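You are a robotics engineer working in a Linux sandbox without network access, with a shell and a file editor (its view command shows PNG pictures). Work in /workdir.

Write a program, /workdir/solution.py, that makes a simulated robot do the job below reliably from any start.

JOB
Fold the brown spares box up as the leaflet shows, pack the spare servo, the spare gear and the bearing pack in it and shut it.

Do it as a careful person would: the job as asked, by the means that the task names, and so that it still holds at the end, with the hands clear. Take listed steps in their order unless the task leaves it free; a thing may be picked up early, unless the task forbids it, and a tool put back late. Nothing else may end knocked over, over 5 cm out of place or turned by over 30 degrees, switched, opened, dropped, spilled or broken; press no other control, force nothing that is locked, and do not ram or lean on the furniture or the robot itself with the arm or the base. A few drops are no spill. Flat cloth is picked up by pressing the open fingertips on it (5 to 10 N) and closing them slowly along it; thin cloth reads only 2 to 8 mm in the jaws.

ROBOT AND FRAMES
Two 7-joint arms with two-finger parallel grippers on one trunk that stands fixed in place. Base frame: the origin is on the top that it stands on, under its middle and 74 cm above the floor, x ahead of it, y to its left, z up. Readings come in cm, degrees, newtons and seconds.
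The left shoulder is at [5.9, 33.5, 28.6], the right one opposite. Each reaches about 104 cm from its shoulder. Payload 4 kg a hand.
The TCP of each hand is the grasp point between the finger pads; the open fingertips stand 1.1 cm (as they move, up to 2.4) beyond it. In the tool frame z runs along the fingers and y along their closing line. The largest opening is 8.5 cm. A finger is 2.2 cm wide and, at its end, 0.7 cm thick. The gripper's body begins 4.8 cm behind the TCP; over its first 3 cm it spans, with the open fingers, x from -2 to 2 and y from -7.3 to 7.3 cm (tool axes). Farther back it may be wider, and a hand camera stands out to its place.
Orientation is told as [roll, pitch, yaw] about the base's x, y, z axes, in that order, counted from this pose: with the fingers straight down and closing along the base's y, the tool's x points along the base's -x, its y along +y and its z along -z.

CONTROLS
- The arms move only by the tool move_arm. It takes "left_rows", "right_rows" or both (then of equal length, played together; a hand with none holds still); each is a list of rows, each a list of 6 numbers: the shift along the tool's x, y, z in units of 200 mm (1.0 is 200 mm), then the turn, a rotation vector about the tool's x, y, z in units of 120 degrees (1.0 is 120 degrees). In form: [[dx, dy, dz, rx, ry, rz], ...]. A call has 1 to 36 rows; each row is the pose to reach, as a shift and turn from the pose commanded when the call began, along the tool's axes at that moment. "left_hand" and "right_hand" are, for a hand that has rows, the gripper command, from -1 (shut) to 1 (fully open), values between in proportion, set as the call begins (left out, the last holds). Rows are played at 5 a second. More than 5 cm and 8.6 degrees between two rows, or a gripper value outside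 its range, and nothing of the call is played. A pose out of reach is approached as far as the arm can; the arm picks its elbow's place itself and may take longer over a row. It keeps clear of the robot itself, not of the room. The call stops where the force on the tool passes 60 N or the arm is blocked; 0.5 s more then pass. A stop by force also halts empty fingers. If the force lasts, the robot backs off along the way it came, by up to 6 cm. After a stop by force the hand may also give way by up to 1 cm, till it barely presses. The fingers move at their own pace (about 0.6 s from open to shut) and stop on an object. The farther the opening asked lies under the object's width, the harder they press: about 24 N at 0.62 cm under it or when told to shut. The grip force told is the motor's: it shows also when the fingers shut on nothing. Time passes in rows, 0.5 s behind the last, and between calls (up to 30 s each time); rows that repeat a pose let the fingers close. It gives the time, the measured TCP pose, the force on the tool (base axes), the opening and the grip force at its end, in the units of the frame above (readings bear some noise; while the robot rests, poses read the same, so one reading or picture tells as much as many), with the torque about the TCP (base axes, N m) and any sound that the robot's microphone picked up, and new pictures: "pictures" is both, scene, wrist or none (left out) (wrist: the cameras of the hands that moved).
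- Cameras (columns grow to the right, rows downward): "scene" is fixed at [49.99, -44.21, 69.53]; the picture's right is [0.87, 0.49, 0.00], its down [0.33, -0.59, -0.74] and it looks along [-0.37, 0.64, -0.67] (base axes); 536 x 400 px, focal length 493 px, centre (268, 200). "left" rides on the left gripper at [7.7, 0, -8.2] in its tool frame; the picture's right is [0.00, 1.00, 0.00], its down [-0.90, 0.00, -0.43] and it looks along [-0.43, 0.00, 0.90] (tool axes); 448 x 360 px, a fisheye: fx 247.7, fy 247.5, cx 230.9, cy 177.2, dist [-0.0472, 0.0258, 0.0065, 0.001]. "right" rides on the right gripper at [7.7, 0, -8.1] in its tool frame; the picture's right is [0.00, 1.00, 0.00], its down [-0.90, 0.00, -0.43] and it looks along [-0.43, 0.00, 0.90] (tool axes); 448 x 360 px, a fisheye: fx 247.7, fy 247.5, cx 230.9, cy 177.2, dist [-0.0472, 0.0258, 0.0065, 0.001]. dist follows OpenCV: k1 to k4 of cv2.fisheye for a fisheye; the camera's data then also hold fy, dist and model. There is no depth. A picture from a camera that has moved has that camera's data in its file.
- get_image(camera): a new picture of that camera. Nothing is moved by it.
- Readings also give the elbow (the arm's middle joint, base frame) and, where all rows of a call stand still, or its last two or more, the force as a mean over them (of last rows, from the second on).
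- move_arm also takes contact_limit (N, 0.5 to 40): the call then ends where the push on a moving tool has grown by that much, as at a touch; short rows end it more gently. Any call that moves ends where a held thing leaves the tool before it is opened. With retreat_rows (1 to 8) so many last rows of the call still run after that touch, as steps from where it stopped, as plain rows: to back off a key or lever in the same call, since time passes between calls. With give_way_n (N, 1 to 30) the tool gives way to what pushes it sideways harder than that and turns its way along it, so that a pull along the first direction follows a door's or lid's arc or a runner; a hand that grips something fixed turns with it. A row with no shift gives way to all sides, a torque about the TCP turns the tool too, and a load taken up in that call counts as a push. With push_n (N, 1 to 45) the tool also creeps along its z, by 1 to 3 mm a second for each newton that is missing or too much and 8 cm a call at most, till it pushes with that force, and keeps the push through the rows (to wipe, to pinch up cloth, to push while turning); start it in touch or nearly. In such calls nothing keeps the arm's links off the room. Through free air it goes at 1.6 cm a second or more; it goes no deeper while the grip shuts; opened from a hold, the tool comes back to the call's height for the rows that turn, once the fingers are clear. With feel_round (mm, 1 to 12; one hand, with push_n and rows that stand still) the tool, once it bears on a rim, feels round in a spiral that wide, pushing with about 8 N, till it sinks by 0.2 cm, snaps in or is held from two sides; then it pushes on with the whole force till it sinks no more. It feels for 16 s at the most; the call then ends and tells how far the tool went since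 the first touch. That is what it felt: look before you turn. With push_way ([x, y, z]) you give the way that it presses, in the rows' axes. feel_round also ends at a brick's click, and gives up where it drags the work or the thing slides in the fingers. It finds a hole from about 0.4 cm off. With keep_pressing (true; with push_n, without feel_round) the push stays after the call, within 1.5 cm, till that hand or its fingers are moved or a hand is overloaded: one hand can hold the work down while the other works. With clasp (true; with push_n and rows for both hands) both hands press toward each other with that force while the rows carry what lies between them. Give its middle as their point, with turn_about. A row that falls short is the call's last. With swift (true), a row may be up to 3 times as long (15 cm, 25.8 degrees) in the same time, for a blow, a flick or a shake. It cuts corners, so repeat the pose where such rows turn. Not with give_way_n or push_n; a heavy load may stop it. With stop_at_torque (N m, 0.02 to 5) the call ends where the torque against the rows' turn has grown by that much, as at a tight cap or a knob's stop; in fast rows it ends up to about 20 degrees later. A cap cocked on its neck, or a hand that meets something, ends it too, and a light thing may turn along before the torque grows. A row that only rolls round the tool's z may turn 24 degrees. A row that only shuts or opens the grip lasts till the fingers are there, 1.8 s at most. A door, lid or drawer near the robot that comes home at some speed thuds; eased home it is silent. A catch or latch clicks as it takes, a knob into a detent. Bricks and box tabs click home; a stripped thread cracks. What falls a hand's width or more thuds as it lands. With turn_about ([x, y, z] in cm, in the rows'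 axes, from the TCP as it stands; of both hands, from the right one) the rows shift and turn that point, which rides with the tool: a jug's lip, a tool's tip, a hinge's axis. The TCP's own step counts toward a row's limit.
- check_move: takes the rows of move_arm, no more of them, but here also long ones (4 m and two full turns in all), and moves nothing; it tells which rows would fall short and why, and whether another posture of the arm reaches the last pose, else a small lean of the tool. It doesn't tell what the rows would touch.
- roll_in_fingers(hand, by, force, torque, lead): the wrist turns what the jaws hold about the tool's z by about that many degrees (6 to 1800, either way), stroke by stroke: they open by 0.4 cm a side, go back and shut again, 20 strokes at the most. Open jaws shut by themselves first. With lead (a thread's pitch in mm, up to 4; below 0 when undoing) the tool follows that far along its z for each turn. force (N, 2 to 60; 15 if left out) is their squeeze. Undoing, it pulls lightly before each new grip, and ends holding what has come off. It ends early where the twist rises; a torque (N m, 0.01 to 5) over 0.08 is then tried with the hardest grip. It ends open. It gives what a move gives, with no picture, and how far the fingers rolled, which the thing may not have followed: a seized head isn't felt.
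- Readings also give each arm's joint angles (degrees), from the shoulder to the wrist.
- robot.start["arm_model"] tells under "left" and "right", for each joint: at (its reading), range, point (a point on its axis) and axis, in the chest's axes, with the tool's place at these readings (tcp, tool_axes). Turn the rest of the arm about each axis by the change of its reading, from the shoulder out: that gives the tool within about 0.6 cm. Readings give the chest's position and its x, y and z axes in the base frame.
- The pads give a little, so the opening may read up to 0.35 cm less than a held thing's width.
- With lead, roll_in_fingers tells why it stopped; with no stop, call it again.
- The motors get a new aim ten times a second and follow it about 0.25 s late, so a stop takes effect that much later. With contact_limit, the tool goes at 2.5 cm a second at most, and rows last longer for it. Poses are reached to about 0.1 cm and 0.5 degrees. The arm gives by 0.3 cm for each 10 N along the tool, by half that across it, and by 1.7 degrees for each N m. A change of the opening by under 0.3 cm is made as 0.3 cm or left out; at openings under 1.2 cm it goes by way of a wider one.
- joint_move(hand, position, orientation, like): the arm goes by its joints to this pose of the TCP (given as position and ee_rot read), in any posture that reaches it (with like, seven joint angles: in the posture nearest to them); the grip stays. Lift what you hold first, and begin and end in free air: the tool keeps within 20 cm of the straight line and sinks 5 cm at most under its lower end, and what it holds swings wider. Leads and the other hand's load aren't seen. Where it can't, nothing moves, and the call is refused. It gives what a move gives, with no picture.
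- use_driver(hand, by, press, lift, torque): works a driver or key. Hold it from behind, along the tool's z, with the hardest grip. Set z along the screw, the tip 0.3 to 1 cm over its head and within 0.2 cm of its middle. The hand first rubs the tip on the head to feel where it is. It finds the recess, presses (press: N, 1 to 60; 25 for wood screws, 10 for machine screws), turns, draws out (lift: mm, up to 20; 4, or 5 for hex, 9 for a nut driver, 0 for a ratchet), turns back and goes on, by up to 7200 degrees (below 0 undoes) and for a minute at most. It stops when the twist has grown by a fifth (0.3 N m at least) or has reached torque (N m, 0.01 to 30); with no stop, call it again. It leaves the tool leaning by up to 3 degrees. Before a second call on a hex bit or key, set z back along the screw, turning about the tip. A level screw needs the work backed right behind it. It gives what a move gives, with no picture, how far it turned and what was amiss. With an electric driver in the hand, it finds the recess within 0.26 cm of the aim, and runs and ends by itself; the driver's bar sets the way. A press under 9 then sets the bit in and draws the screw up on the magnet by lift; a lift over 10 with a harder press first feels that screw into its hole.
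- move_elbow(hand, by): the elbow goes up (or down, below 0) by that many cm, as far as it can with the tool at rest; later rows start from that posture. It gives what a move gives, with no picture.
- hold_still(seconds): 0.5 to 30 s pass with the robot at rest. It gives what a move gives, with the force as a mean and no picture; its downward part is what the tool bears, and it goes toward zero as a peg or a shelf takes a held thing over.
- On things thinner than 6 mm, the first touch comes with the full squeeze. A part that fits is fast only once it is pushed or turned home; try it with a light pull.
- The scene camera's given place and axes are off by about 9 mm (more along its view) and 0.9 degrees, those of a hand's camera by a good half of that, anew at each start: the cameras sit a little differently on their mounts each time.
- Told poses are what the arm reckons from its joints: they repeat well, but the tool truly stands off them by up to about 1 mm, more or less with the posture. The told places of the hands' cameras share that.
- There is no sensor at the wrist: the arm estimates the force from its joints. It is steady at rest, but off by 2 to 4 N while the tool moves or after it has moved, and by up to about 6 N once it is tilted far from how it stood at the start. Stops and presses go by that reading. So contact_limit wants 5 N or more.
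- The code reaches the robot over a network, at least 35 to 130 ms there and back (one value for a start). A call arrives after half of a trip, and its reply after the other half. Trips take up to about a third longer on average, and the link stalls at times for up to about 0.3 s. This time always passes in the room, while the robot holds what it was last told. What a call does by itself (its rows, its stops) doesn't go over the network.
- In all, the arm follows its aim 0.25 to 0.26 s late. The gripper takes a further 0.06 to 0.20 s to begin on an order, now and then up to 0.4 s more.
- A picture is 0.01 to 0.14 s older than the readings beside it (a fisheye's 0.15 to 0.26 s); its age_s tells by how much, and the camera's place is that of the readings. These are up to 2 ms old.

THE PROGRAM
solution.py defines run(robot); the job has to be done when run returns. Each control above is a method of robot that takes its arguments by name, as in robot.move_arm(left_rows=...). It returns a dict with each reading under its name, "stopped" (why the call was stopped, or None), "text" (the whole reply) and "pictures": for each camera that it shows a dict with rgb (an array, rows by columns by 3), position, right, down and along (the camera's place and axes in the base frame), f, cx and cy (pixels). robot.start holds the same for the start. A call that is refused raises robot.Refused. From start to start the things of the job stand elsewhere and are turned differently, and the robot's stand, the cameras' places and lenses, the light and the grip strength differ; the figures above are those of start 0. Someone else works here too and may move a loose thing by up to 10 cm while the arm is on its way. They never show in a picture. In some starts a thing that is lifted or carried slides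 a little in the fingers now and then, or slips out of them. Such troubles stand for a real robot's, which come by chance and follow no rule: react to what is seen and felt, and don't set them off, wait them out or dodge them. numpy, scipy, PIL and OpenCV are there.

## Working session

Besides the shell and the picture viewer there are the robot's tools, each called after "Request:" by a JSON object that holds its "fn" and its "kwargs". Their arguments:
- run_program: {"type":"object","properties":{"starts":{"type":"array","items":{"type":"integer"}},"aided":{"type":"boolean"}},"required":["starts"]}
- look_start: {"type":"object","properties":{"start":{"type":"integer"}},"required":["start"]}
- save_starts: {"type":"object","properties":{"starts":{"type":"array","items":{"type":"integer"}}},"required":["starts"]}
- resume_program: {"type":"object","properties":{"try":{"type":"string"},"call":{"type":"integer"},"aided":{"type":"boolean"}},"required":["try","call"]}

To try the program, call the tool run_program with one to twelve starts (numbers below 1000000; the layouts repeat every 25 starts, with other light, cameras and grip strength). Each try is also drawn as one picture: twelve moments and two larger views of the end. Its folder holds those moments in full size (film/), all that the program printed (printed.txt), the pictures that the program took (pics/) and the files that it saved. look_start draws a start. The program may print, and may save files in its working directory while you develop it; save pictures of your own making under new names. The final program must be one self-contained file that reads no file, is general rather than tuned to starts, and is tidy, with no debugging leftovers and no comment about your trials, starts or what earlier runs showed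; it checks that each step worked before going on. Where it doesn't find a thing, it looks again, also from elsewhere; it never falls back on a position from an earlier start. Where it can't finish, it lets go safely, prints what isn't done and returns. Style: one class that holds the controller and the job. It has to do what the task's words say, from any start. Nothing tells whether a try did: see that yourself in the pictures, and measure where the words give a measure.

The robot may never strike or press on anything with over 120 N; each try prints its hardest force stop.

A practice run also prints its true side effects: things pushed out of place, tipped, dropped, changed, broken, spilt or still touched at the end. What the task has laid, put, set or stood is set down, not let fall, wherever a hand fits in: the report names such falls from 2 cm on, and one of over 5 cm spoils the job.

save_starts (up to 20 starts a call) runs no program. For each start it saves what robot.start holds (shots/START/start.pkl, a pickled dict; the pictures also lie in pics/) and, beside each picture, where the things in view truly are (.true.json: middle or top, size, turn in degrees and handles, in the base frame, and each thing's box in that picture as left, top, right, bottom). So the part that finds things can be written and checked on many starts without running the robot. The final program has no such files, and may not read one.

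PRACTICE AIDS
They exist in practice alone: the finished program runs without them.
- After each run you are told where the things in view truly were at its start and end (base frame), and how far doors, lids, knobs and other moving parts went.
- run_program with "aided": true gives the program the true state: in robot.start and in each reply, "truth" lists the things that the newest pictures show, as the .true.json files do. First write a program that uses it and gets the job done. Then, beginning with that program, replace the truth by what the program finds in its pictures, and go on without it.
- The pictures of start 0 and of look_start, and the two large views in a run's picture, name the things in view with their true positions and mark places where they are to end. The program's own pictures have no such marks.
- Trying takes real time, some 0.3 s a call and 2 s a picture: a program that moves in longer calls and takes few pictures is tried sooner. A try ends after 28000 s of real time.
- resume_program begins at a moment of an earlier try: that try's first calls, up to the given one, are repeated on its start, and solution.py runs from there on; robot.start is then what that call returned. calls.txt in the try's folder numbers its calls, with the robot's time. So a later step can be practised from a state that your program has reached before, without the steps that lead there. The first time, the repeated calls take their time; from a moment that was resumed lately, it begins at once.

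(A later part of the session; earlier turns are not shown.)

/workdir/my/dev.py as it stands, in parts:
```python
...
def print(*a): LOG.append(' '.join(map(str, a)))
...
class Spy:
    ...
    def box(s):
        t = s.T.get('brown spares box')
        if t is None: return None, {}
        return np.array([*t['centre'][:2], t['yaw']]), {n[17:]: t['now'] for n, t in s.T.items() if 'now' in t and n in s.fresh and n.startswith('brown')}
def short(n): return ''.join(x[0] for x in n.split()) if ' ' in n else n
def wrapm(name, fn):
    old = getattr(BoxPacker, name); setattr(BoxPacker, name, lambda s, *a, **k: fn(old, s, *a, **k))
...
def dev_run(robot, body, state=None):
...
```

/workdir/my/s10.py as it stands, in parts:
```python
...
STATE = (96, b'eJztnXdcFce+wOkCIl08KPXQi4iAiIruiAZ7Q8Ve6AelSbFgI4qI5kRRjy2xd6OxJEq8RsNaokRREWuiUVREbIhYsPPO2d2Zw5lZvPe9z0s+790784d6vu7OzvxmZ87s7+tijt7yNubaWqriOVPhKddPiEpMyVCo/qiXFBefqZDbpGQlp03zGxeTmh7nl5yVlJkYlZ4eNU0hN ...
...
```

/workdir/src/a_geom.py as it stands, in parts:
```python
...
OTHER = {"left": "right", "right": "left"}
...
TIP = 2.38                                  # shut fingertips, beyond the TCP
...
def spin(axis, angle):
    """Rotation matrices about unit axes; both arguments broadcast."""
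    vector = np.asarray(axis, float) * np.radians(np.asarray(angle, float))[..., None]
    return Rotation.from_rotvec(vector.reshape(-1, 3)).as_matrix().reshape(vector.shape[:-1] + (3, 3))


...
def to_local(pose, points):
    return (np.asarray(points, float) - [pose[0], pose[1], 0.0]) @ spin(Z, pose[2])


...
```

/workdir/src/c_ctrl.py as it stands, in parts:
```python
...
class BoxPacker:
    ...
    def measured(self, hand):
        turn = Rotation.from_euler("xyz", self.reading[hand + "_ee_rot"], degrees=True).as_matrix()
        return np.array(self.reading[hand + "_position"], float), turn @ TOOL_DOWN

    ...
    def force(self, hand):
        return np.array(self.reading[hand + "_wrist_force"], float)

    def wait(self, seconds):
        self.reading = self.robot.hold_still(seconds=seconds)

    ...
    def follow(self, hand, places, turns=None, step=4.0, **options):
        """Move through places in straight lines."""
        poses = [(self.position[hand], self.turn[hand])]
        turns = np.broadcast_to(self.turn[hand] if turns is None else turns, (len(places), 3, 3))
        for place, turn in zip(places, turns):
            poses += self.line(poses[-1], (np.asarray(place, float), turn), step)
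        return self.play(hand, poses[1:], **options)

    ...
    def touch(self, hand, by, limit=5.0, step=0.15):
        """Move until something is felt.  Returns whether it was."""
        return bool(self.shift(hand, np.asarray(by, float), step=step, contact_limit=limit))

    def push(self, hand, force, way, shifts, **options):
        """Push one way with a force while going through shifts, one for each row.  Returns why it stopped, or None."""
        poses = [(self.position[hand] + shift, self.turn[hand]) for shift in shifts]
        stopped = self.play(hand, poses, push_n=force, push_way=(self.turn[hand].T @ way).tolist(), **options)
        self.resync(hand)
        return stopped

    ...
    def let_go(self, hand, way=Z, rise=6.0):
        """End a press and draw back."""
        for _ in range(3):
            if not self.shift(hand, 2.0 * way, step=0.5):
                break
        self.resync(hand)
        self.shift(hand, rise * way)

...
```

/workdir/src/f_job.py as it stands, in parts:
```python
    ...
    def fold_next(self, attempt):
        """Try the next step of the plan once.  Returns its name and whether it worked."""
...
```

```bash
cd /workdir && cp my/solution_110.py solution.py && cat my/z3.py && cat my/mk.sh && cat my/jv.py | head -120
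```

```text
def truth(s, hand, tag, cams=True):
    s.robot.fresh = set(); u = spin(Z, s.pose[2])
    for c in (hand, OTHER[hand], 'scene') if cams else (): s.robot.get_image(camera=c)
    q, A = s.robot.box(); p, R = s.measured(hand)
    print(tag, 'tip', to_local(s.pose, p + TIP * R[:, 2]).round(2).tolist(), 'F', s.force(hand) @ u, {short(k): A.get(k) for k in ('front wall', 'wall top', 'inner wall')} if cams else '', to_local(s.pose, [*q[:2], 0])[:2].round(2) if cams else '')
def _rub(old, s, hand, lean):
    sh = s.shift
    def shift(*a, **k):
        r = sh(*a, **k); truth(s, hand, '  rub', s.clicked); return r
    s.shift = shift; old(s, hand, lean); del s.shift; s.face = s.measured(hand)[0]
wrapm('rub_down', _rub)
def _latch(old, s, hand):
    r = old(s, hand); u = spin(Z, s.pose[2]); truth(s, hand, 'latched')
    top = (s.face - u @ Y * 1.0) * [1, 1, 0] + (5.3 + TIP) * Z
    s.follow(hand, [s.position[hand] * [1, 1, 0] + (top[2] + 1.2) * Z, top + 1.2 * Z])
    s.touch(hand, -2.0 * Z); truth(s, hand, 'touch')
    for k in range(6):
        s.shift(hand, -0.3 * Z, step=0.1); truth(s, hand, 'press')
        if s.force(hand)[2] > 42: break
    s.wait(3.0); truth(s, hand, 'held')
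    s.shift(hand, 3.0 * Z, step=0.5); truth(s, hand, 'off'); s.wait(20); truth(s, hand, 'later')
    return r
wrapm('latch_inner_wall', _latch)
def run(robot): dev_run(robot, lambda s: s.fold_next(0), STATE)
# usage: mk.sh script [run call]
cd /workdir; cat src/*.py my/dev.py > solution.py
python - "$2" "$3" >> solution.py <<'F'
import sys,pickle,glob,zlib,base64
if sys.argv[1]:
    S=pickle.load(open(glob.glob(f'runs/{sys.argv[1]}*/states.pkl')[0],'rb')); n=int(sys.argv[2])
    print('STATE =',(n,base64.b64encode(zlib.compress(S[n]))))
else: print('STATE = None')
F
cat my/$1.py >> solution.py; python -m py_compile solution.py
def run(robot): dev_run(robot, BoxPacker.do_steps if STATE else BoxPacker.do_job, STATE)
```

```bash
cd /workdir && cat src/c_ctrl.py
```

```text
class Unfinished(Exception):
    """A step that could not be done."""


class BoxPacker:
    """The controller of both arms, what is known of the table, and the job."""

    def __init__(self, robot):
        self.robot = robot
        self.reading = robot.start
        self.position, self.turn = {}, {}       # the poses last commanded
        for hand in HANDS:
            self.resync(hand)
        self.clicked = False                    # whether a click has been heard
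        self.loads = dict.fromkeys(HANDS)       # the item that each hand carries
        self.gains, self.mounts = {}, {camera: np.zeros(6) for camera in CAMERAS}
        self.table = self.room = None           # the top's corners; the distances to what is fixed
        self.pose = np.zeros(3)                 # the box's x, y and yaw
        self.angles = {}                        # its creases
        self.items, self.packed = {}, []        # name -> x, y, yaw; the names of those in the box
        self.steps = {name: make_step(name) for stage in STAGES for name in stage}
        self.grasps = {name: grasp_stroke(name) for name in ITEMS}
        self.done = []                          # the steps that are done
        self.plan = []                          # the steps to come, each with the box's pose for it
        self.random = np.random.default_rng(0)

    # ---------------------------------------------------------------------------- moving a hand
    def measured(self, hand):
        turn = Rotation.from_euler("xyz", self.reading[hand + "_ee_rot"], degrees=True).as_matrix()
        return np.array(self.reading[hand + "_position"], float), turn @ TOOL_DOWN

    def resync(self, hand):
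        self.position[hand], self.turn[hand] = self.measured(hand)

    def opening(self, hand):
        return float(self.reading[hand + "_opening"])

    def force(self, hand):
        return np.array(self.reading[hand + "_wrist_force"], float)

    def wait(self, seconds):
        self.reading = self.robot.hold_still(seconds=seconds)

    def play(self, hand, poses, opening=None, **options):
        """Run the hand through poses.  Returns why it stopped early, or None."""
        poses = list(poses)
        poses[:1] = self.line((self.position[hand], self.turn[hand]), poses[0], 4.8)
        if opening is not None:
            options[hand + "_hand"] = float(np.clip(opening / 4.25 - 1.0, -1.0, 1.0))
        while poses:
            batch, start, turn = poses[:36], self.position[hand], self.turn[hand]
            places, turns = (np.array(part) for part in zip(*batch))
            twists = Rotation.from_matrix(turn.T @ turns).as_rotvec(degrees=True)
            rows = np.hstack([(places - start) @ turn / 20.0, twists / 120.0])
            self.reading = self.robot.move_arm(**{hand + "_rows": rows.tolist()}, **options)
            stopped = self.reading["stopped"]
            self.clicked |= "click" in self.reading["text"]
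            short = "out of reach" in self.reading["text"] and len(self.line(self.measured(hand), batch[-1], 0.5)) > 1
            if stopped or short:
                self.resync(hand)
                return stopped or "out of reach"
            self.position[hand], self.turn[hand] = batch[-1]
            poses = poses[36:]
        return None

    @staticmethod
    def line(start, end, step=4.0):
        """Poses along a straight line between two poses, without the first."""
        twist = Rotation.from_matrix(start[1].T @ end[1]).as_rotvec()
        count = int(max(1, np.ceil(np.linalg.norm(end[0] - start[0]) / step),
                        np.ceil(np.degrees(np.linalg.norm(twist)) / 7.5)))
        return [(start[0] + (end[0] - start[0]) * t, start[1] @ Rotation.from_rotvec(twist * t).as_matrix())
                for t in np.arange(1, count + 1) / count]

    def follow(self, hand, places, turns=None, step=4.0, **options):
        """Move through places in straight lines."""
        poses = [(self.position[hand], self.turn[hand])]
        turns = np.broadcast_to(self.turn[hand] if turns is None else turns, (len(places), 3, 3))
        for place, turn in zip(places, turns):
            poses += self.line(poses[-1], (np.asarray(place, float), turn), step)
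        return self.play(hand, poses[1:], **options)

    def shift(self, hand, by, **options):
        return self.follow(hand, [self.position[hand] + by], **options)

    def grip(self, hand, opening):
        self.play(hand, [(self.position[hand], self.turn[hand])] * 4, opening=opening)

    def touch(self, hand, by, limit=5.0, step=0.15):
        """Move until something is felt.  Returns whether it was."""
        return bool(self.shift(hand, np.asarray(by, float), step=step, contact_limit=limit))

    def push(self, hand, force, way, shifts, **options):
        """Push one way with a force while going through shifts, one for each row.  Returns why it stopped, or None."""
        poses = [(self.position[hand] + shift, self.turn[hand]) for shift in shifts]
        stopped = self.play(hand, poses, push_n=force, push_way=(self.turn[hand].T @ way).tolist(), **options)
        self.resync(hand)
        return stopped

    def take_hold(self, hand, place, way, force):
        """Come down on the card and keep pressing while the other hand works.

        Returns how far the box has slid with the arm's give, or None if the hand has no hold.
        """
        if self.follow(hand, [place - 0.8 * way]) or not self.touch(hand, 1.8 * way):
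            return None
        touched = self.position[hand]
        for share in (1.0, 0.6):
            if not self.push(hand, share * force, way, np.zeros((8, 3)), keep_pressing=True):
                return (self.position[hand] - touched) * [1, 1, 0]
        return None

    def let_go(self, hand, way=Z, rise=6.0):
        """End a press and draw back."""
        for _ in range(3):
            if not self.shift(hand, 2.0 * way, step=0.5):
                break
        self.resync(hand)
        self.shift(hand, rise * way)

    # ------------------------------------------------------------------------------- clearances
    def room_distance(self, points):
        cells = np.clip((points - GROUND[0, 0] + 0.5).astype(int), 0, np.array(self.room.shape) - 1)
        return self.room[cells[..., 0], cells[..., 1], cells[..., 2]]

    def room_gap(self, balls):
        """How far an arm's balls keep from what is fixed; the fingers may touch the table."""
        centres, radii = balls
        gap = self.room_distance(centres)
        gap[..., FINGER_BALLS:] = np.minimum(gap, centres[..., 2] + 1.0)[..., FINGER_BALLS:]
        return (gap - radii).min(-1)

    def loose_gap(self, balls, besides=None):
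        """How far balls keep from the box and the items."""
        centres, radii = balls
        gap = card_distance(to_local(self.pose, centres), self.angles)
        for x, y, _ in (pose for name, pose in self.items.items() if name != besides):
            beside = np.maximum(np.linalg.norm(centres[..., :2] - [x, y], axis=-1) - 0.9 * ITEM_RADIUS, 0.0)
            gap = np.minimum(gap, np.hypot(beside, np.maximum(centres[..., 2] - 2.4, 0.0)))
        return (gap - radii).min(-1)

    def standing_balls(self, hand):
        return arm_balls(hand, *self.measured(hand), self.opening(hand), np.array(self.reading[hand + "_elbow"]))

    def arm_gap(self, hand, position, turn, opening):
        """How far an arm would keep from the other one as that stands."""
        return arms_gap(arm_balls(hand, position, turn, opening), self.standing_balls(OTHER[hand]))

    def free_gap(self, hand, position, turn, opening):
        """How far an arm in free air, with the item that it holds, keeps from everything."""
        centres, radii = arm_balls(hand, position, turn, opening)
        load = self.loads[hand]
        if load:
            rim = heading(np.arange(0.0, 360.0, 45.0)) * (ITEM_RADIUS - 1.0) + 1.2 * Z
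            centres = np.concatenate([centres, position[..., None, :] + rim @ np.swapaxes(turn, -1, -2)], -2)
            radii = np.append(radii, [1.4] * len(rim))
        balls = (centres, radii)
        return np.min([self.room_gap(balls), self.loose_gap(balls, load), (centres[..., 2] - radii).min(-1) - 0.5,
                       arms_gap(balls, self.standing_balls(OTHER[hand]))], 0)

    def route(self, hand, start, goal, opening):
        """Joint sets from start to goal that keep clear of everything, or None."""
        def clear_part(a, b):
            """The joint sets on the way from a to b, up to the first that comes too close."""
            joints = joint_line(a, b)
            places, turns = arm_pose(hand, joints)
            near = np.linalg.norm(places[:, None] - ends, axis=-1) + np.abs(joints[:, None] - [start, goal]).max(-1) / 8
            wanted = np.minimum(3.0, (end_gaps - 0.4 + 0.15 * near).min(-1))
            wrist = dot(places - WRIST * turns[..., 2] - SHOULDER[hand], heading(joints[:, 0]))
            clear = (self.free_gap(hand, places, turns, opening) >= wanted) & (wrist > np.minimum(near.min(-1), 12.0))
            return joints[:len(joints) if clear.all() else np.argmin(clear)]

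        def joined(a, b):
            part = clear_part(a, b)
            return len(part) and np.allclose(part[-1], b)

        def nearest(tree, joints):
            return tree[np.argmin(np.abs([way[-1] for way in tree] - joints) @ JOINT_LEVER)]

        ends, end_turns = arm_pose(hand, np.array([start, goal]))
        end_gaps = self.free_gap(hand, ends, end_turns, opening)
        trees, stops = ([[start]], [[goal]]), [start, goal]
        for attempt in range(2500):
            if attempt == 0 and joined(start, goal):
                break
            side = attempt % 2
            if attempt < 8 or self.random.random() < 0.4:
                offset = self.random.normal(0, min(attempt // 8, 8), 3) + (5.0 + 6.0 * (attempt // 2 % 4)) * Z
                target = arm_joints(hand, ends[side] + offset, end_turns[side])
            else:
                low, high = np.sort([start, goal], 0) + np.outer([-1, 1], [30, 60, 60, 30, 40, 30])
                target = self.random.uniform(low, high)
            way = nearest(trees[side], target)
            part = clear_part(way[-1], np.clip(target, JOINT_LOW + 3, JOINT_HIGH - 3))
            if len(part) > 2:
                trees[side].append([*way, part[-2]])
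                halves = [nearest(tree, part[-2]) for tree in trees]
                if joined(halves[0][-1], halves[1][-1]):
                    stops = halves[0] + halves[1][::-1]
                    break
        else:
            return None
        joints = [start]
        while len(stops) > 1:
            stops = stops[next((n for n in range(len(stops) - 1, 1, -1) if joined(stops[0], stops[n])), 1):]
            joints += list(joint_line(joints[-1], stops[0])[1:])
        return np.array(joints)

    @staticmethod
    def posture(hand, position, turn):
        """The seven joint angles that planning expects at a pose."""
        return np.insert(arm_joints(hand, position, turn) * JOINT_SIGN[hand], 2, 0.0)

    def posture_error(self, hand):
        """How far the joint that differs most stands from where planning expects it."""
        return np.abs(self.posture(hand, *self.measured(hand)) - self.reading[hand + "_joint angles"]).max()

    def take_posture(self, hand, position, turn):
        """Go by the joints to a pose, into the posture that planning expects.  Returns whether the arm could."""
        orientation = Rotation.from_matrix(turn @ TOOL_DOWN.T).as_euler("xyz", degrees=True)
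        try:
            self.reading = self.robot.joint_move(
                hand=hand, position=position.tolist(), orientation=orientation.tolist(),
                like=self.posture(hand, position, turn).tolist())
        except self.robot.Refused:
            return False
        self.resync(hand)
        return True

    def raise_elbow(self, hand):
        """Bring an elbow that has drifted aside back upright; a nearly straight wrist needs that done exactly."""
        joints = arm_joints(hand, *self.measured(hand))
        if np.linalg.norm(elbow_place(hand, joints) - self.reading[hand + "_elbow"]) > 3.0:
            exactly = joints[4] < STRAIGHT_WRIST and self.posture_error(hand) < 60.0
            if not (exactly and self.take_posture(hand, *self.measured(hand))):
                self.reading = self.robot.move_elbow(hand=hand, by=15.0)
                self.resync(hand)

    def perch(self, hand, twist=0.0):
        """A pose high over the table, as seen from the shoulder in line with the hand."""
        offset = (self.position[hand] - SHOULDER[hand]) * [1, 1, 0]
        place = SHOULDER[hand] * [1, 1, 0] + np.clip(np.linalg.norm(offset), 32.0, 40.0) * unit(offset) + 44.0 * Z
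        return place, tool_turn(azimuth_of(offset) + twist)

    def trace(self, hand, joints, opening):
        """Run the hand along a route.  Returns why it stopped early, or None.

        The elbow drifts aside where the forearm rolls with the wrist nearly straight, so such stretches go in pieces.
        """
        roll = np.cumsum(np.abs(np.gradient(joints[:, 3])) * (joints[:, 4] < STRAIGHT_WRIST))
        for piece in np.split(joints, np.flatnonzero(np.diff(roll // 25.0)) + 1):
            self.raise_elbow(hand)
            poses = [(self.position[hand], self.turn[hand])]
            dense = list(zip(*arm_pose(hand, piece)))
            for here, ahead in zip(dense, dense[1:] + [None]):
                if ahead is None or len(self.line(poses[-1], ahead, 4.5)) > 1:
                    poses += self.line(poses[-1], here, 4.5)
            stopped = self.play(hand, poses[1:], opening=opening)
            if stopped:
                return stopped
        return None

    def travel(self, hand, position, turn, opening=None):
        """Go through free air to a pose."""
        width = self.opening(hand) if opening is None else max(opening, self.opening(hand))
        goal = arm_joints(hand, position, turn)
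        for _ in range(3):
            if self.posture_error(hand) > 110.0:
                self.shift(hand, max(25.0 - self.position[hand][2], 0.0) * Z)
                self.take_posture(hand, *self.perch(hand))
            joints = self.route(hand, arm_joints(hand, self.position[hand], self.turn[hand]), goal, width)
            if joints is None:
                raise Unfinished(f"the {hand} arm finds no clear way")
            stopped = self.trace(hand, joints, opening)
            if stopped and stopped != "out of reach" and "other arm" not in stopped:
                break
            for arm in (hand, OTHER[hand]):
                self.raise_elbow(arm)
            if not stopped:
                self.resync(hand)
                self.follow(hand, [position], turn)
                return
        raise Unfinished(f"the {hand} arm was stopped on its way ({stopped})")

    def stand_off(self, hand, wanted=None):
        """Take an arm up, away from the box and from the balls that the other arm wants to fill."""
        side = np.sign(SHOULDER[hand][1])
        azimuths, reaches = (grid.ravel() for grid in np.meshgrid(side * np.arange(-40.0, 121.0, 20.0), [32.0, 42.0]))
        places = SHOULDER[hand] * [1, 1, 0] + reaches[:, None] * heading(azimuths) + 30 * Z
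        turns = tool_turn(azimuths)
        away = np.linalg.norm(places[:, :2] - self.pose[:2], axis=-1)
        cost = 5.0 * shortfall(self.free_gap(hand, places, turns, 8.5), 4.0, 1.0)
        cost += 0.08 * np.abs(azimuths) - np.minimum(away, 50.0)
        if wanted is not None:
            gaps = arms_gap(arm_balls(hand, places[:, None], turns[:, None], 8.5), wanted)
            cost += 5.0 * np.maximum(8.0 - gaps.min(-1), 0.0)
        self.travel(hand, places[np.argmin(cost)], turns[np.argmin(cost)])

    def park(self, hand, wanted=None):
        """Get an arm out of the way; where the other one hems it in, that goes first."""
        try:
            self.stand_off(hand, wanted)
        except Unfinished:
            self.stand_off(OTHER[hand])
            self.stand_off(hand, wanted)

    def make_room(self, hand, places, turns, gap=5.0):
        """Park the other arm if it stands within a gap of these poses."""
        wanted = arm_balls(hand, places, turns, 8.5)
        if arms_gap(wanted, self.standing_balls(OTHER[hand])).min() < gap:
            self.park(OTHER[hand], wanted)

    def go(self, hand, position, turn, opening=None):
        """Travel to a pose, and get the other arm out of the way if need be."""
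        self.make_room(hand, position[None], turn[None], 2.5)
        try:
            self.travel(hand, position, turn, opening)
        except Unfinished:
            self.make_room(hand, position[None], turn[None], np.inf)
            self.travel(hand, position, turn, opening)
```

```bash
cd /workdir && cat src/b_moves.py
```

```text
# ------------------------------------------------------------------------- strokes of one hand
def make_stroke(turns, places, states, cost, openings=0.0, samples=None, touching=FINGER_BALLS + 2,
                margin=(0.8, -0.3), presses=False):
    """One movement in a thing's own frame, in those variants that keep the hand off the card.

    places[i, j] and turns[i, j] are the tool's pose for variant i at point j, and states[j] the
    creases there.  The hand's first `touching` balls are meant to meet the card; `margin` is what
    the others should keep, and must keep.  Planning looks at the points listed in `samples`, and
    wants a stiff posture for a hand that `presses` hard.
    """
    openings = np.broadcast_to(openings, len(states))
    turns = np.broadcast_to(turns if turns.ndim == 4 else turns[:, None], places.shape + (3,))
    gaps = []
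    for j, state in enumerate(states):
        centres, radii = hand_balls(places[:, j], turns[:, j], openings[j])
        gaps.append((card_distance(centres[:, touching:], state) - radii[touching:]).min(-1))
    cost = cost + shortfall(np.min(gaps, 0), *margin)
    keep = np.isfinite(cost)
    if samples is None:
        samples = [0, 0, *np.linspace(1, len(states) - 1, 5).astype(int)]
    return SimpleNamespace(turns=turns[keep], places=places[keep], cost=cost[keep], states=states,
                           openings=openings, samples=samples, presses=presses)


def leanings(cameras, tilts, leans):
    """Every combination as tool orientations, with its tilt."""
    combos = np.array([(camera, tilt, lean) for camera in cameras for tilt in tilts
                       for lean in (leans if tilt else leans[:1])], float)
    return tool_turn(*combos.T), combos[:, 1]


def on_tips(turns, tips, length=TIP):
    """The TCP's places for each orientation, such that the lowest corner of the fingertips is level with tips."""
    sag = 1.1 * np.abs(turns[:, 2, 0]) + 0.6 * np.abs(turns[:, 2, 1])
    return tips + (sag[:, None] * Z - length * turns[..., 2])[:, None]


def finger_reach(turns, normal):
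    """How far the shut fingertips stand out from their axis along a direction."""
    x, y = np.abs(turns[..., 0] @ normal), np.abs(turns[..., 1] @ normal)
    return np.maximum(1.1 * x + 0.6 * y, 0.6 * x + 1.1 * y)


def hold_stroke(states, spots):
    """Press the shut fingers on one of some spots of a flat panel."""
    turns, tilts = leanings(range(0, 360, 60), [0, 20, 35], range(0, 360, 45))
    heights = CARD + np.array([6.0, 3.0] + [0.0] * len(states))
    places = np.concatenate([on_tips(turns, [x, y, 0.0] + heights[:, None] * Z) for x, y in spots])
    return make_stroke(np.tile(turns, (len(spots), 1, 1)), places, [states[0]] * 2 + states,
                       np.tile(0.04 * np.abs(tilts - 15), len(spots)), samples=[0, -1], touching=0,
                       margin=(2.0, 0.6), presses=True)


def crease_stroke(angles, name):
    """Lift a flat panel by its edge with the shut fingers and swing it over.

    The fingers are aimed inside the edge's arc, so that they bear on the edge and friction lifts it.
    """
    hinge, length, top = CREASES[name]
    outward = PANELS[name][2]
    azimuth = azimuth_of(outward)
    turns, tilts = leanings([azimuth, azimuth + 180], [0, 12, 24, 33], [azimuth + 90, azimuth - 90])
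    swing = np.array([0, 0, 0, *np.arange(0.0, 15.0, 2.5), *np.arange(15.0, top, 5.0), top])
    radius = length - np.interp(swing, [0, 30, 75], [0.6, 0.75, 1.0])
    skin = np.interp(swing, [45, 90], [0.0, CARD / 2])
    sin, cos = np.sin(np.radians(swing)), np.cos(np.radians(swing))
    out = np.concatenate([[length + EDGE_GAP] * 2, radius * cos + skin * sin]) + 1.1
    up = np.concatenate([[6.0, 0.0], radius * sin + skin * (1 - cos)])
    tips = np.array([*hinge, 0.0]) + out[:, None] * outward + up[:, None] * Z
    return make_stroke(turns, on_tips(turns, tips), [{**angles, name: a} for a in [0, 0, *swing]], 0.15 * tilts)


def ear_stroke(angles, name):
    """Sweep an ear inward with the shut fingers, low down and near its end.

    The wrist leans only away from the crease: else the fingers would bear on the ear's top edge,
    and the side wall would fold in its stead.
    """
    side, end = (1 if name.startswith("right") else -1), PANELS[name][2]
    turns, tilts = leanings(range(0, 360, 45), [0, 15, 28], [azimuth_of(end)])
    hinge = np.array([9.75 * side, 7.33 * end[1], 1.0])
    swing = np.array([-40, -40, -25, *np.arange(-10.0, 155.0, 10.0), 158])
    places = []
    for a in np.radians(swing):
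        along, normal = end * np.cos(a) - side * X * np.sin(a), end * np.sin(a) + side * X * np.cos(a)
        offset = finger_reach(turns, normal) + CARD / 2
        places.append(hinge + 4.2 * along + offset[:, None] * normal)
    places = on_tips(turns, np.stack(places, 1))
    places[:, 0] -= 5.5 * turns[..., 2]
    return make_stroke(turns, places, [{**angles, name: max(a, 0)} for a in swing], 0.15 * tilts)


def front_wall_stroke(angles):
    """Pinch the creased inner wall, keep it upright, and swing the front wall up by it."""
    turns, tilts = leanings([0, 180], [0, 12, 24], [0, 180])
    swing = np.array([0, *np.arange(0.0, 91.0, 6.0)])
    tips = [0.0, -7.65, 1.7] + 5.44 * spin(-X, swing) @ -Y
    tips[0] += 5.5 * Z
    states = [angles] * 2 + [{**angles, "front wall": a, "inner wall": 90 - a} for a in swing[2:]]
    return make_stroke(turns, on_tips(turns, tips), states, 0.1 * tilts, openings=[7.0] * 2 + [0.0] * (len(swing) - 2))


def roll_path(angles):
    """Push the front wall up and roll the inner wall over the ears: the fingertips' places, and the creases.

    The first six places bring the front wall up: by the inner wall where that stands upright, and by
    friction on the ridge where it has been rolled over before.
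    """
    states = [{**angles, "front wall": a} for a in np.linspace(min(angles["front wall"], 80.0), 90.0, 4)]
    if angles.get("wall top", 0.0) + angles["inner wall"] < 75:
        tips = [on_panel(state, "inner wall", 0.0, -16.2, 0.0) - 1.1 * Y for state in states]
        lead = np.array([[0.0, -2.0, 4.5], [0.0, -2.0, 0.6]])
        roll = [(-5.0, 6.8, 3, 65), (-3.0, 5.4, 6, 85), (-2.8, 4.3, 8, 95), (-3.0, 3.3, 15, 105), (-3.6, 2.6, 25, 112)]
    else:
        tips = [on_panel(state, "wall top", 0.0, -13.09, 0.0) - [0.0, 0.4, 0.3] for state in states]
        lead = np.array([[0.0, -2.0, 5.0], [0.0, -1.2, 0.2]])
        roll = [(-5.3, 5.0, 40, 85), (-4.6, 4.2, 40, 92), (-4.2, 3.3, 40, 100)]
    tips, states = [*(tips[0] + lead), *tips], [angles, angles, *states]
    for y, z, top, inner in roll + [(-4.5, 2.2, 40, 116), (-5.2, 2.1, 50, 118), (-5.9, 2.1, 56, 120)]:
        if z < tips[5][2]:
            tips.append(np.array([0.0, y, z]))
            states.append({**states[5], "wall top": top, "inner wall": inner})
    return np.array(tips), states


def roll_stroke(angles):
    tips, states = roll_path(angles)
    turns, tilts = leanings([90, -90], [0, 12, 24], [0, 180])
    return make_stroke(turns, on_tips(turns, tips), states, 0.12 * tilts, samples=[0, 0, 1, 5, 7, 9, 11, 13],
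                       presses=True)


def raise_stroke(angles):
    """Push on the lid's creased flap with the shut fingers: friction swings the back wall up."""
    swing = np.array([0, 0, 0, *np.arange(4.0, 105.0, 4.0)])
    lid = np.interp(swing, [0, 12, 40], [0.0, 7.0, 14.0])
    flap = np.interp(swing, [0, 8, 40], [88.0, 85.0, 68.0])
    states = [{**angles, "back wall": s - a, "lid": a, "lid flap": b} for s, a, b in zip(swing, lid, flap)]
    tips = np.array([on_panel(state, "lid flap", 0.0, 28.4, 0.0) for state in states]) + 1.1 * Y
    tips[:2] += [[0.0, 4.0, 5.0], [0.0, 4.0, 0.0]]
    states[:2] = [angles, angles]
    turns, tilts = leanings([90, -90], [0, 12, 24], [0, 180])
    return make_stroke(turns, on_tips(turns, tips), states, 0.1 * tilts)


def shut_strokes(angles):
    """Shut the lid with two hands, point for point in step; `phases` names each point's part.

    The rear hand pushes the lid over while the front hand braces the front wall.  The front hand then
    takes the lid by its flap, the rear hand goes behind the back wall as a stop, and the front hand
    tucks the flap in and presses the lid home.
    """
    def state(lid, flap):
        return {**angles, "back wall": 90.0, "lid": lid, "lid flap": flap}

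    def behind(creases):
        if creases["back wall"] + creases["lid"] < 90:
            return on_panel(creases, "lid", 0.0, 26.94, 0.0) - 2.9 * Z
        return on_panel(creases, "lid", 0.0, 24.0, 0.0)

    def on_flap(lid, flap):
        return on_panel(state(lid, flap), "lid flap", 0.0, 28.9, 0.0)

    def add(phase, creases, rear=None, front=None, tilt=None):
        """Add a point, at which all that is left out stays as it was."""
        point = [phase, creases, rear, front, tilt]
        line.append([line[-1][n] if part is None else part for n, part in enumerate(point)])

    line, brace = [], np.array([0.0, -7.9, 5.1])
    start = behind({**angles, "back wall": angles["back wall"] - 17})
    add("hover", angles, start + 6 * Z, brace - 6 * BRACE, 28.0)
    add("brace", angles, front=brace)
    add("push", angles, rear=start)
    for swing in np.linspace(angles["back wall"] + angles["lid"], 151.0, 24):
        pushed = {**angles, "back wall": min(swing - 10.0, 90.0), "lid": max(swing - 90.0, 10.0)}
        add("push", pushed, rear=behind(pushed))
    held, slid = state(57.0, angles["lid flap"]), behind(pushed) + [0, 2.6, -1.5]
    add("push", held, rear=slid)
    for point in (brace + [0, -1, 1.5], brace + [0, -3.5, 3.5]):
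        add("unbrace", held, front=point)
    for point in (brace + [0, -4, 8.5], on_flap(60, 44) + [0, -2, 2.5]):
        add("reach", held, front=point, tilt=20.0)
    for lid, flap in ((60, 44), (62, 55), (64, 64)):
        add("take", state(lid, flap), front=on_flap(lid, flap))
    for point in (slid + [0, 2, 3], [0, 10, 12], [0, 9, 3.8], [0, 7.75, 3.8]):
        add("stop", state(64, 64), rear=point)
    for lid, flap, tilt in ((64, 70, 20), (65, 80, 20), (66, 90, 20), (68, 100, 20), (69, 108, 20), (72, 110, 20),
                            (75, 110, 18), (77, 106, 13), (78.5, 103, 8), (79.7, 100, 6)):
        add("tuck", state(lid, flap), front=on_flap(lid, flap), tilt=tilt)
    tucked, last = state(79.0, 95.0), line[-1][3]
    add("leave", tucked, front=last + [0, -1.2, 0.1])
    for point in (last + [0, -3, 1.2], [0, -9, 11], [0, -3, 11], [0, -3, 8.5]):
        add("over", tucked, front=point, tilt=20.0)
    add("press", state(90.0, 90.0), front=[0, -3, 5.3])
    phases, states, rear, front, front_tilts = zip(*line)
    phases = np.array(phases)
    samples = [0, 1, 2, 12, 20, *np.flatnonzero(phases[1:] != phases[:-1])[2:], -1]

    turns, tilts = leanings([90, -90], [0, 15, 27], [0, 180, 90])
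    edge = 1.1 * np.sign(turns[..., 1:2, 0]) * turns[..., 0]
    rear = make_stroke(turns, np.array(rear) + (edge - TIP * turns[..., 2])[:, None], states, 0.08 * tilts,
                       samples=samples, touching=FINGER_BALLS + 8)
    turns, tilts = leanings([90, -90], [0, 15, 27], [0, 180])
    turns = spin(X, front_tilts) @ turns[:, None]
    braced = np.isin(phases, ["hover", "brace", "push", "unbrace"])
    edge = np.where(braced[:, None], 0.0, 1.1) * np.sign(turns[..., 1:2, 0]) * turns[..., 0]
    front = make_stroke(turns, np.array(front) - edge - TIP * turns[..., 2], states, 0.08 * tilts,
                        samples=samples, presses=True)
    rear.phases = phases
    return rear, front


def step_strokes(name):
    """The strokes of the working and of the holding hand for a step, clear of all that is folded by then."""
    angles = {}
    for stage in STAGES[:1 + next(n for n, stage in enumerate(STAGES) if name in stage)]:
        for other in stage:
            angles.update(OUTCOME[other] if other != name else {})
    if name == "lid":
        return shut_strokes(angles)
    if name in CREASES:
        work = crease_stroke(angles, name)
        middle = np.array([0.0, 21.0 if "lid" in name else 0.0])
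        spots = middle - np.array([[0, 0], [4.5, 0], [3, 3], [3, -3]]) @ [PANELS[name][2][:2], PANELS[name][2][1::-1]]
    elif "ear" in name:
        work, spots = ear_stroke(angles, name), [(x, y) for x in (-4, 4) for y in (-3, 3, 10)]
    elif name == "back wall":
        work, spots = raise_stroke(angles), [(0, 0), (0, -2), (-3, 0), (3, 0)]
    elif name == "front wall":
        work, spots = front_wall_stroke(angles), [(0, 0), (0, 4), (-4, 3), (4, 3)]
    else:
        work, spots = roll_stroke(angles), [(0, 2.5), (0, 4.5), (-3, 4), (3, 4)]
    return work, hold_stroke([work.states[j] for j in work.samples[1:]], spots)


def make_step(name):
    """A step's two strokes, with what each pair of their variants costs for the hands being close."""
    work, hold = step_strokes(name)
    beside = np.array(hold.samples)[np.minimum(np.arange(len(work.samples)), len(hold.samples) - 1)]
    holding = hand_balls(hold.places[:, beside], hold.turns[:, beside])
    gaps = [ball_gap(hand_balls(places[work.samples], turns[work.samples], work.openings.max()), holding).min(-1)
            for places, turns in zip(work.places, work.turns)]
    crowding = shortfall(np.array(gaps), *HAND_MARGIN)
    support = [[x, SUPPORT[name], 0.0] for x in (-6.0, 6.0) if name in SUPPORT]
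    return SimpleNamespace(work=work, hold=hold, beside=beside, crowding=crowding, support=support,
                           least=(work.cost[:, None] + hold.cost + crowding).min())


def remaining(stages, done):
    """The stages without the steps that are done."""
    return [rest for rest in ([name for name in stage if name not in done] for stage in stages) if rest]


def raised_sides(angles):
    """The signs of x at which a side wall is up."""
    return [s for s, name in ((1, "right side"), (-1, "left side")) if angles.get(name, 0.0) > 70]


def nudge_stroke(length):
    """Come down beside an item and push it along its x by a length, if need be off its middle."""
    turns, tilts = leanings(range(0, 360, 45), [0, 20, 35], range(0, 360, 45))
    tips = np.array([[-4.7, 0.0, 6.0], [-4.7, 0.0, 0.4], [-3.0, 0.0, 0.4], [length - 3.0, 0.0, 0.4]])
    offsets = (0.0, -1.5, 1.5)
    places = np.concatenate([on_tips(turns, tips + offset * Y) for offset in offsets])
    cost = np.concatenate([0.003 * tilts ** 2 + 3.0 * abs(offset) for offset in offsets])
    return make_stroke(np.tile(turns, (len(offsets), 1, 1)), places, [{}] * 4, cost, samples=[0, 1, 2, 3])


def tow_stroke(angles):
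    """Take hold of the box to slide it: pinch a side wall that is up, or else press on the flat floor."""
    sides = raised_sides(angles)
    if not sides:
        turns, tilts = leanings(range(0, 360, 45), [0, 20, 35], range(0, 360, 45))
        tips = np.array([[0.0, 6.0, 5.0 + CARD], [0.0, 6.0, CARD]])
        return make_stroke(turns, on_tips(turns, tips), [{}] * 2, 0.003 * tilts ** 2, samples=[0, 1])
    turns, tilts = leanings([90, -90], [0, 20, 35], [90, -90])
    spots = [np.array([[9.7 * s, y, 8.0], [9.7 * s, y, 2.6]]) for s in sides for y in (-3, 0, 3)]
    return make_stroke(np.tile(turns, (len(spots), 1, 1)), np.concatenate([on_tips(turns, tips) for tips in spots]),
                       [angles] * 2, np.tile(0.05 * tilts, len(spots)), openings=3.5, samples=[0, 1])


def grasp_stroke(name):
    """Come down on an item with the jaws about level, in the item's own frame; `widths` are the jaws' on it."""
    turns, places, cost, widths = [], [], [], []
    for azimuth, width in ITEMS[name].grips.items():
        cameras = [azimuth + 90, azimuth - 90]
        level, tilts = leanings(cameras, [0, 15, 28, 40], cameras)
        for slant in (0.0,) if name == "spare gear" else (0.0, -12.0, 12.0):
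            height = 0.35 + width / 2 * np.sin(np.radians(abs(slant)))
            turns.append(spin(heading(cameras[0]), slant) @ level)
            places.append(on_tips(turns[-1], np.array([[7.5], [height]]) * Z, tip_length(width)))
            cost.append(0.003 * tilts ** 2 + 0.03 * slant ** 2 + 0.5 * width - 1.5)
            widths += [width] * len(level)
    stroke = make_stroke(np.concatenate(turns), np.concatenate(places), [{}] * 2, np.concatenate(cost),
                         openings=max(widths) + JAW_ROOM, samples=[0, 1])
    stroke.widths = np.array(widths)
    return stroke


def view_stroke(height):
    """Hold the hand camera over a spot."""
    turns, tilts = leanings(range(0, 360, 30), [0, 25], range(0, 360, 60))
    places = height * Z - 0.65 * LENS * turns[..., 0] * [1, 1, 0] - 0.7 * height * turns[..., 2] * [1, 1, 0]
    return make_stroke(turns, places[:, None], [{}], 0.06 * tilts, samples=[0])
```

```bash
cd /workdir && cat > my/z4.py <<'F'
def truth(s, hand, tag, cams=True):
    s.robot.fresh = set(); u = spin(Z, s.pose[2])
    for c in (hand, OTHER[hand], 'scene') if cams else (): s.robot.get_image(camera=c)
    q, A = s.robot.box(); p, R = s.measured(hand)
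    print(tag, 'tip', to_local(s.pose, p + TIP * R[:, 2]).round(2).tolist(), 'F', (s.force(hand) @ u).round(1), {short(k): A.get(k) for k in ('front wall', 'wall top', 'inner wall')} if cams else '', to_local(s.pose, [*q[:2], 0])[:2].round(2) if cams else '')
def _rub(old, s, hand, lean):
    old(s, hand, lean); s.face = s.measured(hand)[0]; truth(s, hand, 'rubbed')
wrapm('rub_down', _rub)
def _latch(old, s, hand):
    r = old(s, hand); u = spin(Z, s.pose[2]); truth(s, hand, 'latched')
    top = (s.face - u @ Y * 1.0) * [1, 1, 0] + (5.3 + TIP) * Z
    s.follow(hand, [s.position[hand] * [1, 1, 0] + (top[2] + 1.2) * Z, top + 1.2 * Z])
    s.touch(hand, -2.0 * Z); truth(s, hand, 'touch')
    for f in (35.0, 40.0, 45.0):
        print(s.push(hand, f, -Z, np.zeros((12, 3)))); truth(s, hand, 'push %g' % f)
    s.let_go(hand, rise=2.0); truth(s, hand, 'off'); s.wait(20); truth(s, hand, 'later')
    return r
wrapm('latch_inner_wall', _latch)
def run(robot): dev_run(robot, lambda s: s.fold_next(0), STATE)
F
sh my/mk.sh z4 105_start211 440; ls runs/110_start300 runs/112_start211; grep -n "== " runs/105_start2{01,02,06,08,14,18,23}/log.txt | grep "wall top"
```

```text
runs/110_start300:
calls.txt
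film
film.png
pics
printed.txt
solution.py

runs/112_start211:
calls.txt
film
film.png
log.txt
pics
printed.txt
rec.pkl
solution.py
states.pkl
runs/105_start201/log.txt:43:== 388 wall top t=740
runs/105_start202/log.txt:47:== 418 wall top t=731
runs/105_start206/log.txt:52:== 473 wall top t=796
runs/105_start208/log.txt:40:== 331 wall top t=614
runs/105_start214/log.txt:43:== 372 wall top t=631
runs/105_start218/log.txt:45:== 429 wall top t=718
runs/105_start223/log.txt:46:== 400 wall top t=681
```

Request:
{"fn": "resume_program", "kwargs": {"try": "105_start211", "call": 440, "aided": true}}

```text
start 211: the program ran to its end; ended at 909 s after 111 calls; force stops 0; side effects: none; picture: runs/113_start211/film.png
truly, at the start (base frame, cm): brown spares box middle [8.7, 15.9, 0.2], turned -171.0 degrees; spare servo middle [32.0, 42.5, 1.0], turned 50.0 degrees; brown spares box inside top [8.7, 15.7, 0.3], turned -171.0 degrees; spare gear middle [22.0, 40.2, 1.0], turned 1.0 degrees; bearing pack middle [13.0, -21.7, 1.1], turned 163.0 degrees; box leaflet middle [43.5, 1.6, 13.3], turned -103.0 degrees; brown spares box left lid wing middle [22.7, -2.1, 0.2], turned to 0.0 degrees (shut 90.0, open 0.0); brown spares box left back ear middle [22.1, 7.8, 0.2], turned to 0.0 degrees (shut 90.0, open 0.0); brown spares box left side middle [20.6, 17.7, 0.2], turned to 0.0 degrees (shut 90.0, open 0.0); brown spares box lid middle [11.7, -3.5, 0.2], turned to 0.0 degrees (shut 90.0, open 0.0); brown spares box back wall middle [10.2, 5.9, 0.2], turned to -0.0 degrees (shut 90.0, open 0.0); brown spares box lid flap middle [13.1, -12.5, 0.2], turned to 0.0 degrees (shut 90.0, open 0.0); brown spares box left front ear middle [19.0, 27.8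, 0.2], turned to -0.0 degrees (shut 90.0, open 0.0); brown spares box right lid wing middle [0.9, -5.5, 0.2], turned to 0.0 degrees (shut 90.0, open 0.0)
truly, at the end (base frame, cm): brown spares box middle [26.8, 24.3, 0.2], turned -21.0 degrees; spare servo middle [54.2, 29.6, 1.0], turned 120.0 degrees; brown spares box inside top [26.8, 24.5, 0.3], turned -21.0 degrees; bearing pack middle [21.7, -25.8, 1.1], turned 60.0 degrees; brown spares box right back ear middle [36.0, 28.7, 2.6], turned to 88.4 degrees (shut 90.0, open 0.0); brown spares box left back ear middle [22.9, 33.7, 2.6], turned to 90.6 degrees (shut 90.0, open 0.0); brown spares box back wall middle [30.5, 33.7, 0.2], turned to 0.0 degrees (shut 90.0, open 0.0); brown spares box wall top middle [24.1, 17.5, 5.0], turned to 89.0 degrees (shut 90.0, open 0.0); brown spares box front wall middle [24.0, 17.2, 2.6], turned to 89.4 degrees (shut 90.0, open 0.0); brown spares box inner wall middle [24.3, 17.9, 2.6], turned to 90.1 degrees (shut 90.0, open 0.0); brown spares box right side middle [35.8, 20.8, 2.6], turned to 89.3 degrees (shut 90.0, open 0.0); brown spares box left side middle [17.8, 27.9, 2.6], turned to 89.3 degrees (shut 90.0, open 0.0); brown spares box right front ear middle [30.4, 15.1, 2.6], turned to 89.6 degrees (shut 90.0, open 0.0); brown spares box lid middle [33.9, 42.6, 0.2], turned to -0.0 degrees (shut 90.0, open 0.0); brown spares box right lid wing middle [44.3, 38.9, 0.2], turned to 0.1 degrees (shut 90.0, open 0.0); brown spares box left lid wing middle [23.8, 46.9, 0.2], turned to 0.1 degrees (shut 90.0, open 0.0)
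truly, parts that move: brown spares box left lid wing turns from 90 (shut) to 0 (open) degrees: 0 at the start, 0 to 0.1 on the way, 0.1 at the end; brown spares box left back ear turns from 90 (shut) to 0 (open) degrees: 0 at the start, 0 to 90.8 on the way, 90.6 at the end; brown spares box left side turns from 90 (shut) to 0 (open) degrees: 0 at the start, 0 to 89.3 on the way, 89.3 at the end; brown spares box lid turns from 90 (shut) to 0 (open) degrees: 0 at the start, -0.2 to 0 on the way, -0 at the end; brown spares box back wall turns from 90 (shut) to 0 (open) degrees: -0 at the start, -0 to 0.3 on the way, 0 at the end; brown spares box lid flap turns from 90 (shut) to 0 (open) degrees: 0 at the start, 0 to 0 on the way, 0 at the end; brown spares box left front ear turns from 90 (shut) to 0 (open) degrees: -0 at the start, -0 to 95.5 on the way, 89.5 at the end; brown spares box right lid wing turns from 90 (shut) to 0 (open) degrees: 0 at the start, 0 to 0.1 on the way, 0.1 at the end
FINISHED
```

```bash
cd /workdir && cut -c1-200 runs/113_start211/log.txt | head -40
```

```text
== 440 wall top t=758
  NOTE look took 8 calls
  tow 27 [ 30.  34. -21.] -> [ 26.9  24.5 -21.3] goal [ 27.  25. -21.]
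  by right x -0.0 -1.0 0.0 z -0.4 0.0 -0.9 hold 0.0 5.9 2.6 z -0.0 -0.6 -0.8
  hold [0.0, 0.02] [ 2.   1.8 44.1] 
  roll True peak 13 
    67 heard: click, click
rubbed tip [0.17, -6.34, 1.78] F [-4.8 19.9 39.1] {'fw': 89.5, 'wt': 89.8, 'iw': 90.8} [-0.  -0.5]
latched tip [0.09, -4.89, 2.37] F [-0.7  0.4  0.2] {'fw': 89.4, 'wt': 88.7, 'iw': 90.5} [-0.  -0.5]
touch tip [0.13, -7.37, 5.28] F [-0.9  0.5  2. ] {'fw': 89.4, 'wt': 88.7, 'iw': 90.5} [-0.  -0.5]
None
push 35 tip [0.14, -7.23, 5.1] F [  0.2 -10.1  34. ] {'fw': 90.5, 'wt': 89.3, 'iw': 90.6} [-0.  -0.5]
None
push 40 tip [0.14, -7.21, 5.09] F [ -0.7 -11.3  40.4] {'fw': 90.6, 'wt': 89.8, 'iw': 90.5} [-0.  -0.5]
None
push 45 tip [0.15, -7.18, 5.09] F [ -0.6 -13.2  45.7] {'fw': 90.6, 'wt': 90.4, 'iw': 90.1} [-0.1 -0.4]
off tip [0.1, -7.37, 6.54] F [-0.3 -0.2  1. ] {'fw': 89.4, 'wt': 89.1, 'iw': 90.1} [-0.1 -0.4]
later tip [0.1, -7.35, 6.56] F [-0.5 -0.2  0.9] {'fw': 89.4, 'wt': 89.0, 'iw': 90.1} [-0.1 -0.4]
  look 111 [ 26.8  24.3 -21. ] err [0.03, 0.11, 0.01]  {'fw': (88, 89), 'ls': (85, 89), 'rs': (89, 89)}
FINISHED
t=909 calls=111 real=89
```

```bash
cd /workdir && sed -i 's/old(s, hand, lean); s.face = s.measured(hand)\[0\]; truth(s, hand, .rubbed.)/old(s, hand, lean); s.face = s.measured(hand)[0]; truth(s, hand, "rubbed", False)/' my/z4.py && grep -h "wt" runs/105_start*/log.txt | grep -E "look" | awk 'NR<40' | cut -c1-220 | head -20; sh my/mk.sh z4 105_start220 399
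```

```text
  look 642 [34.4  3.6  0. ] err [0.23, -0.04, -0.07]  {'wt': (90, 81), 'lf': (64, 85), 'bw': (86, 88), 'lid': (91, 95)}
  look 470 [ 33.6  19.8 136. ] err [-0.21, -0.06, 0.56]  {'wt': (90, 81), 'rlw': (94, 94)}
  look 504 [ 33.6  19.8 136. ] err [-0.09, -0.19, -0.31]  {'llw': (97, 95), 'wt': (90, 81)}
  look 563 [ 39.2  25.3 136. ] err [-0.05, -0.1, 0.23]  {'wt': (90, 81), 'lf': (54, 51)}
  look 592 [ 39.3  25.3 137. ] err [-0.08, -0.09, -0.32]  {'wt': (90, 80), 'bw': (38, 37), 'lid': (2, 3)}
  look 713 [  29.9   27.  -178. ] err [0.1, 0.01, -0.57]  {'iw': (90, 100), 'wt': (90, 80), 'bw': (87, 88), 'lid': (88, 94)}
  look 769 [ 27.1  25.6 -23. ] err [0.22, -0.02, 0.33]  {'lid': (91, 94), 'bw': (88, 88), 'wt': (90, 80)}
  look 499 [ 27.4  23.5 -44. ] err [-0.03, -0.14, -0.4]  {'iw': (72, 89), 'wt': (39, 90), 'fw': (98, 89), 'ls': (86, 90), 'rs': (91, 91)}
  look 535 [ 27.5  23.8 -45. ] err [0.06, -0.19, 0.67]  {'iw': (72, 89), 'wt': (39, 90), 'lf': (50, 52)}
  look 574 [ 27.5  23.8 -45. ] err [0.09, -0.06, 0.67]  {'iw': (72, 89), 'wt': (39, 90), 'rlw': (28, 31)}
  look 586 [ 27.5  23.8 -45. ] err [-0.01, -0.04, 0.61]  {'iw': (72, 89), 'wt': (39, 90), 'rlw': (26, 31)}
  look 615 [ 27.6  23.9 -45. ] err [-0.05, -0.06, 0.14]  {'iw': (72, 89), 'wt': (39, 90), 'rlw': (95, 93)}
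  look 648 [ 27.8  24.2 -45. ] err [-0.08, -0.01, -0.01]  {'iw': (72, 90), 'wt': (39, 90), 'llw': (92, 95)}
  look 676 [ 27.8  24.4 -44. ] err [-0.03, -0.12, -0.41]  {'iw': (72, 90), 'wt': (39, 90), 'lid': (2, 7), 'bw': (39, 36)}
  look 463 [ 30.6  19.6 134. ] err [-0.1, 0.06, 0.34]  {'ls': (87, 89), 'wt': (90, 81), 'fw': (91, 90), 'rs': (82, 89)}
  look 504 [ 30.6  19.5 135. ] err [-0.09, 0.06, -0.37]  {'wt': (90, 81), 'rlw': (86, 95)}
  look 559 [ 36.2  27.9 117. ] err [-0.18, 0.05, 0.35]  {'wt': (90, 80), 'llw': (94, 94)}
  look 597 [ 36.2  28.  117. ] err [-0.11, -0.05, 0.53]  {'wt': (90, 80), 'lf': (51, 51)}
  look 624 [ 36.2  28.  118. ] err [-0.03, 0.09, -0.06]  {'wt': (90, 80), 'bw': (31, 37), 'lid': (10, 4)}
  look 712 [ 36.2  28.  118. ] err [0.3, -0.39, -1.84]  {'wt': (90, 80)}
```

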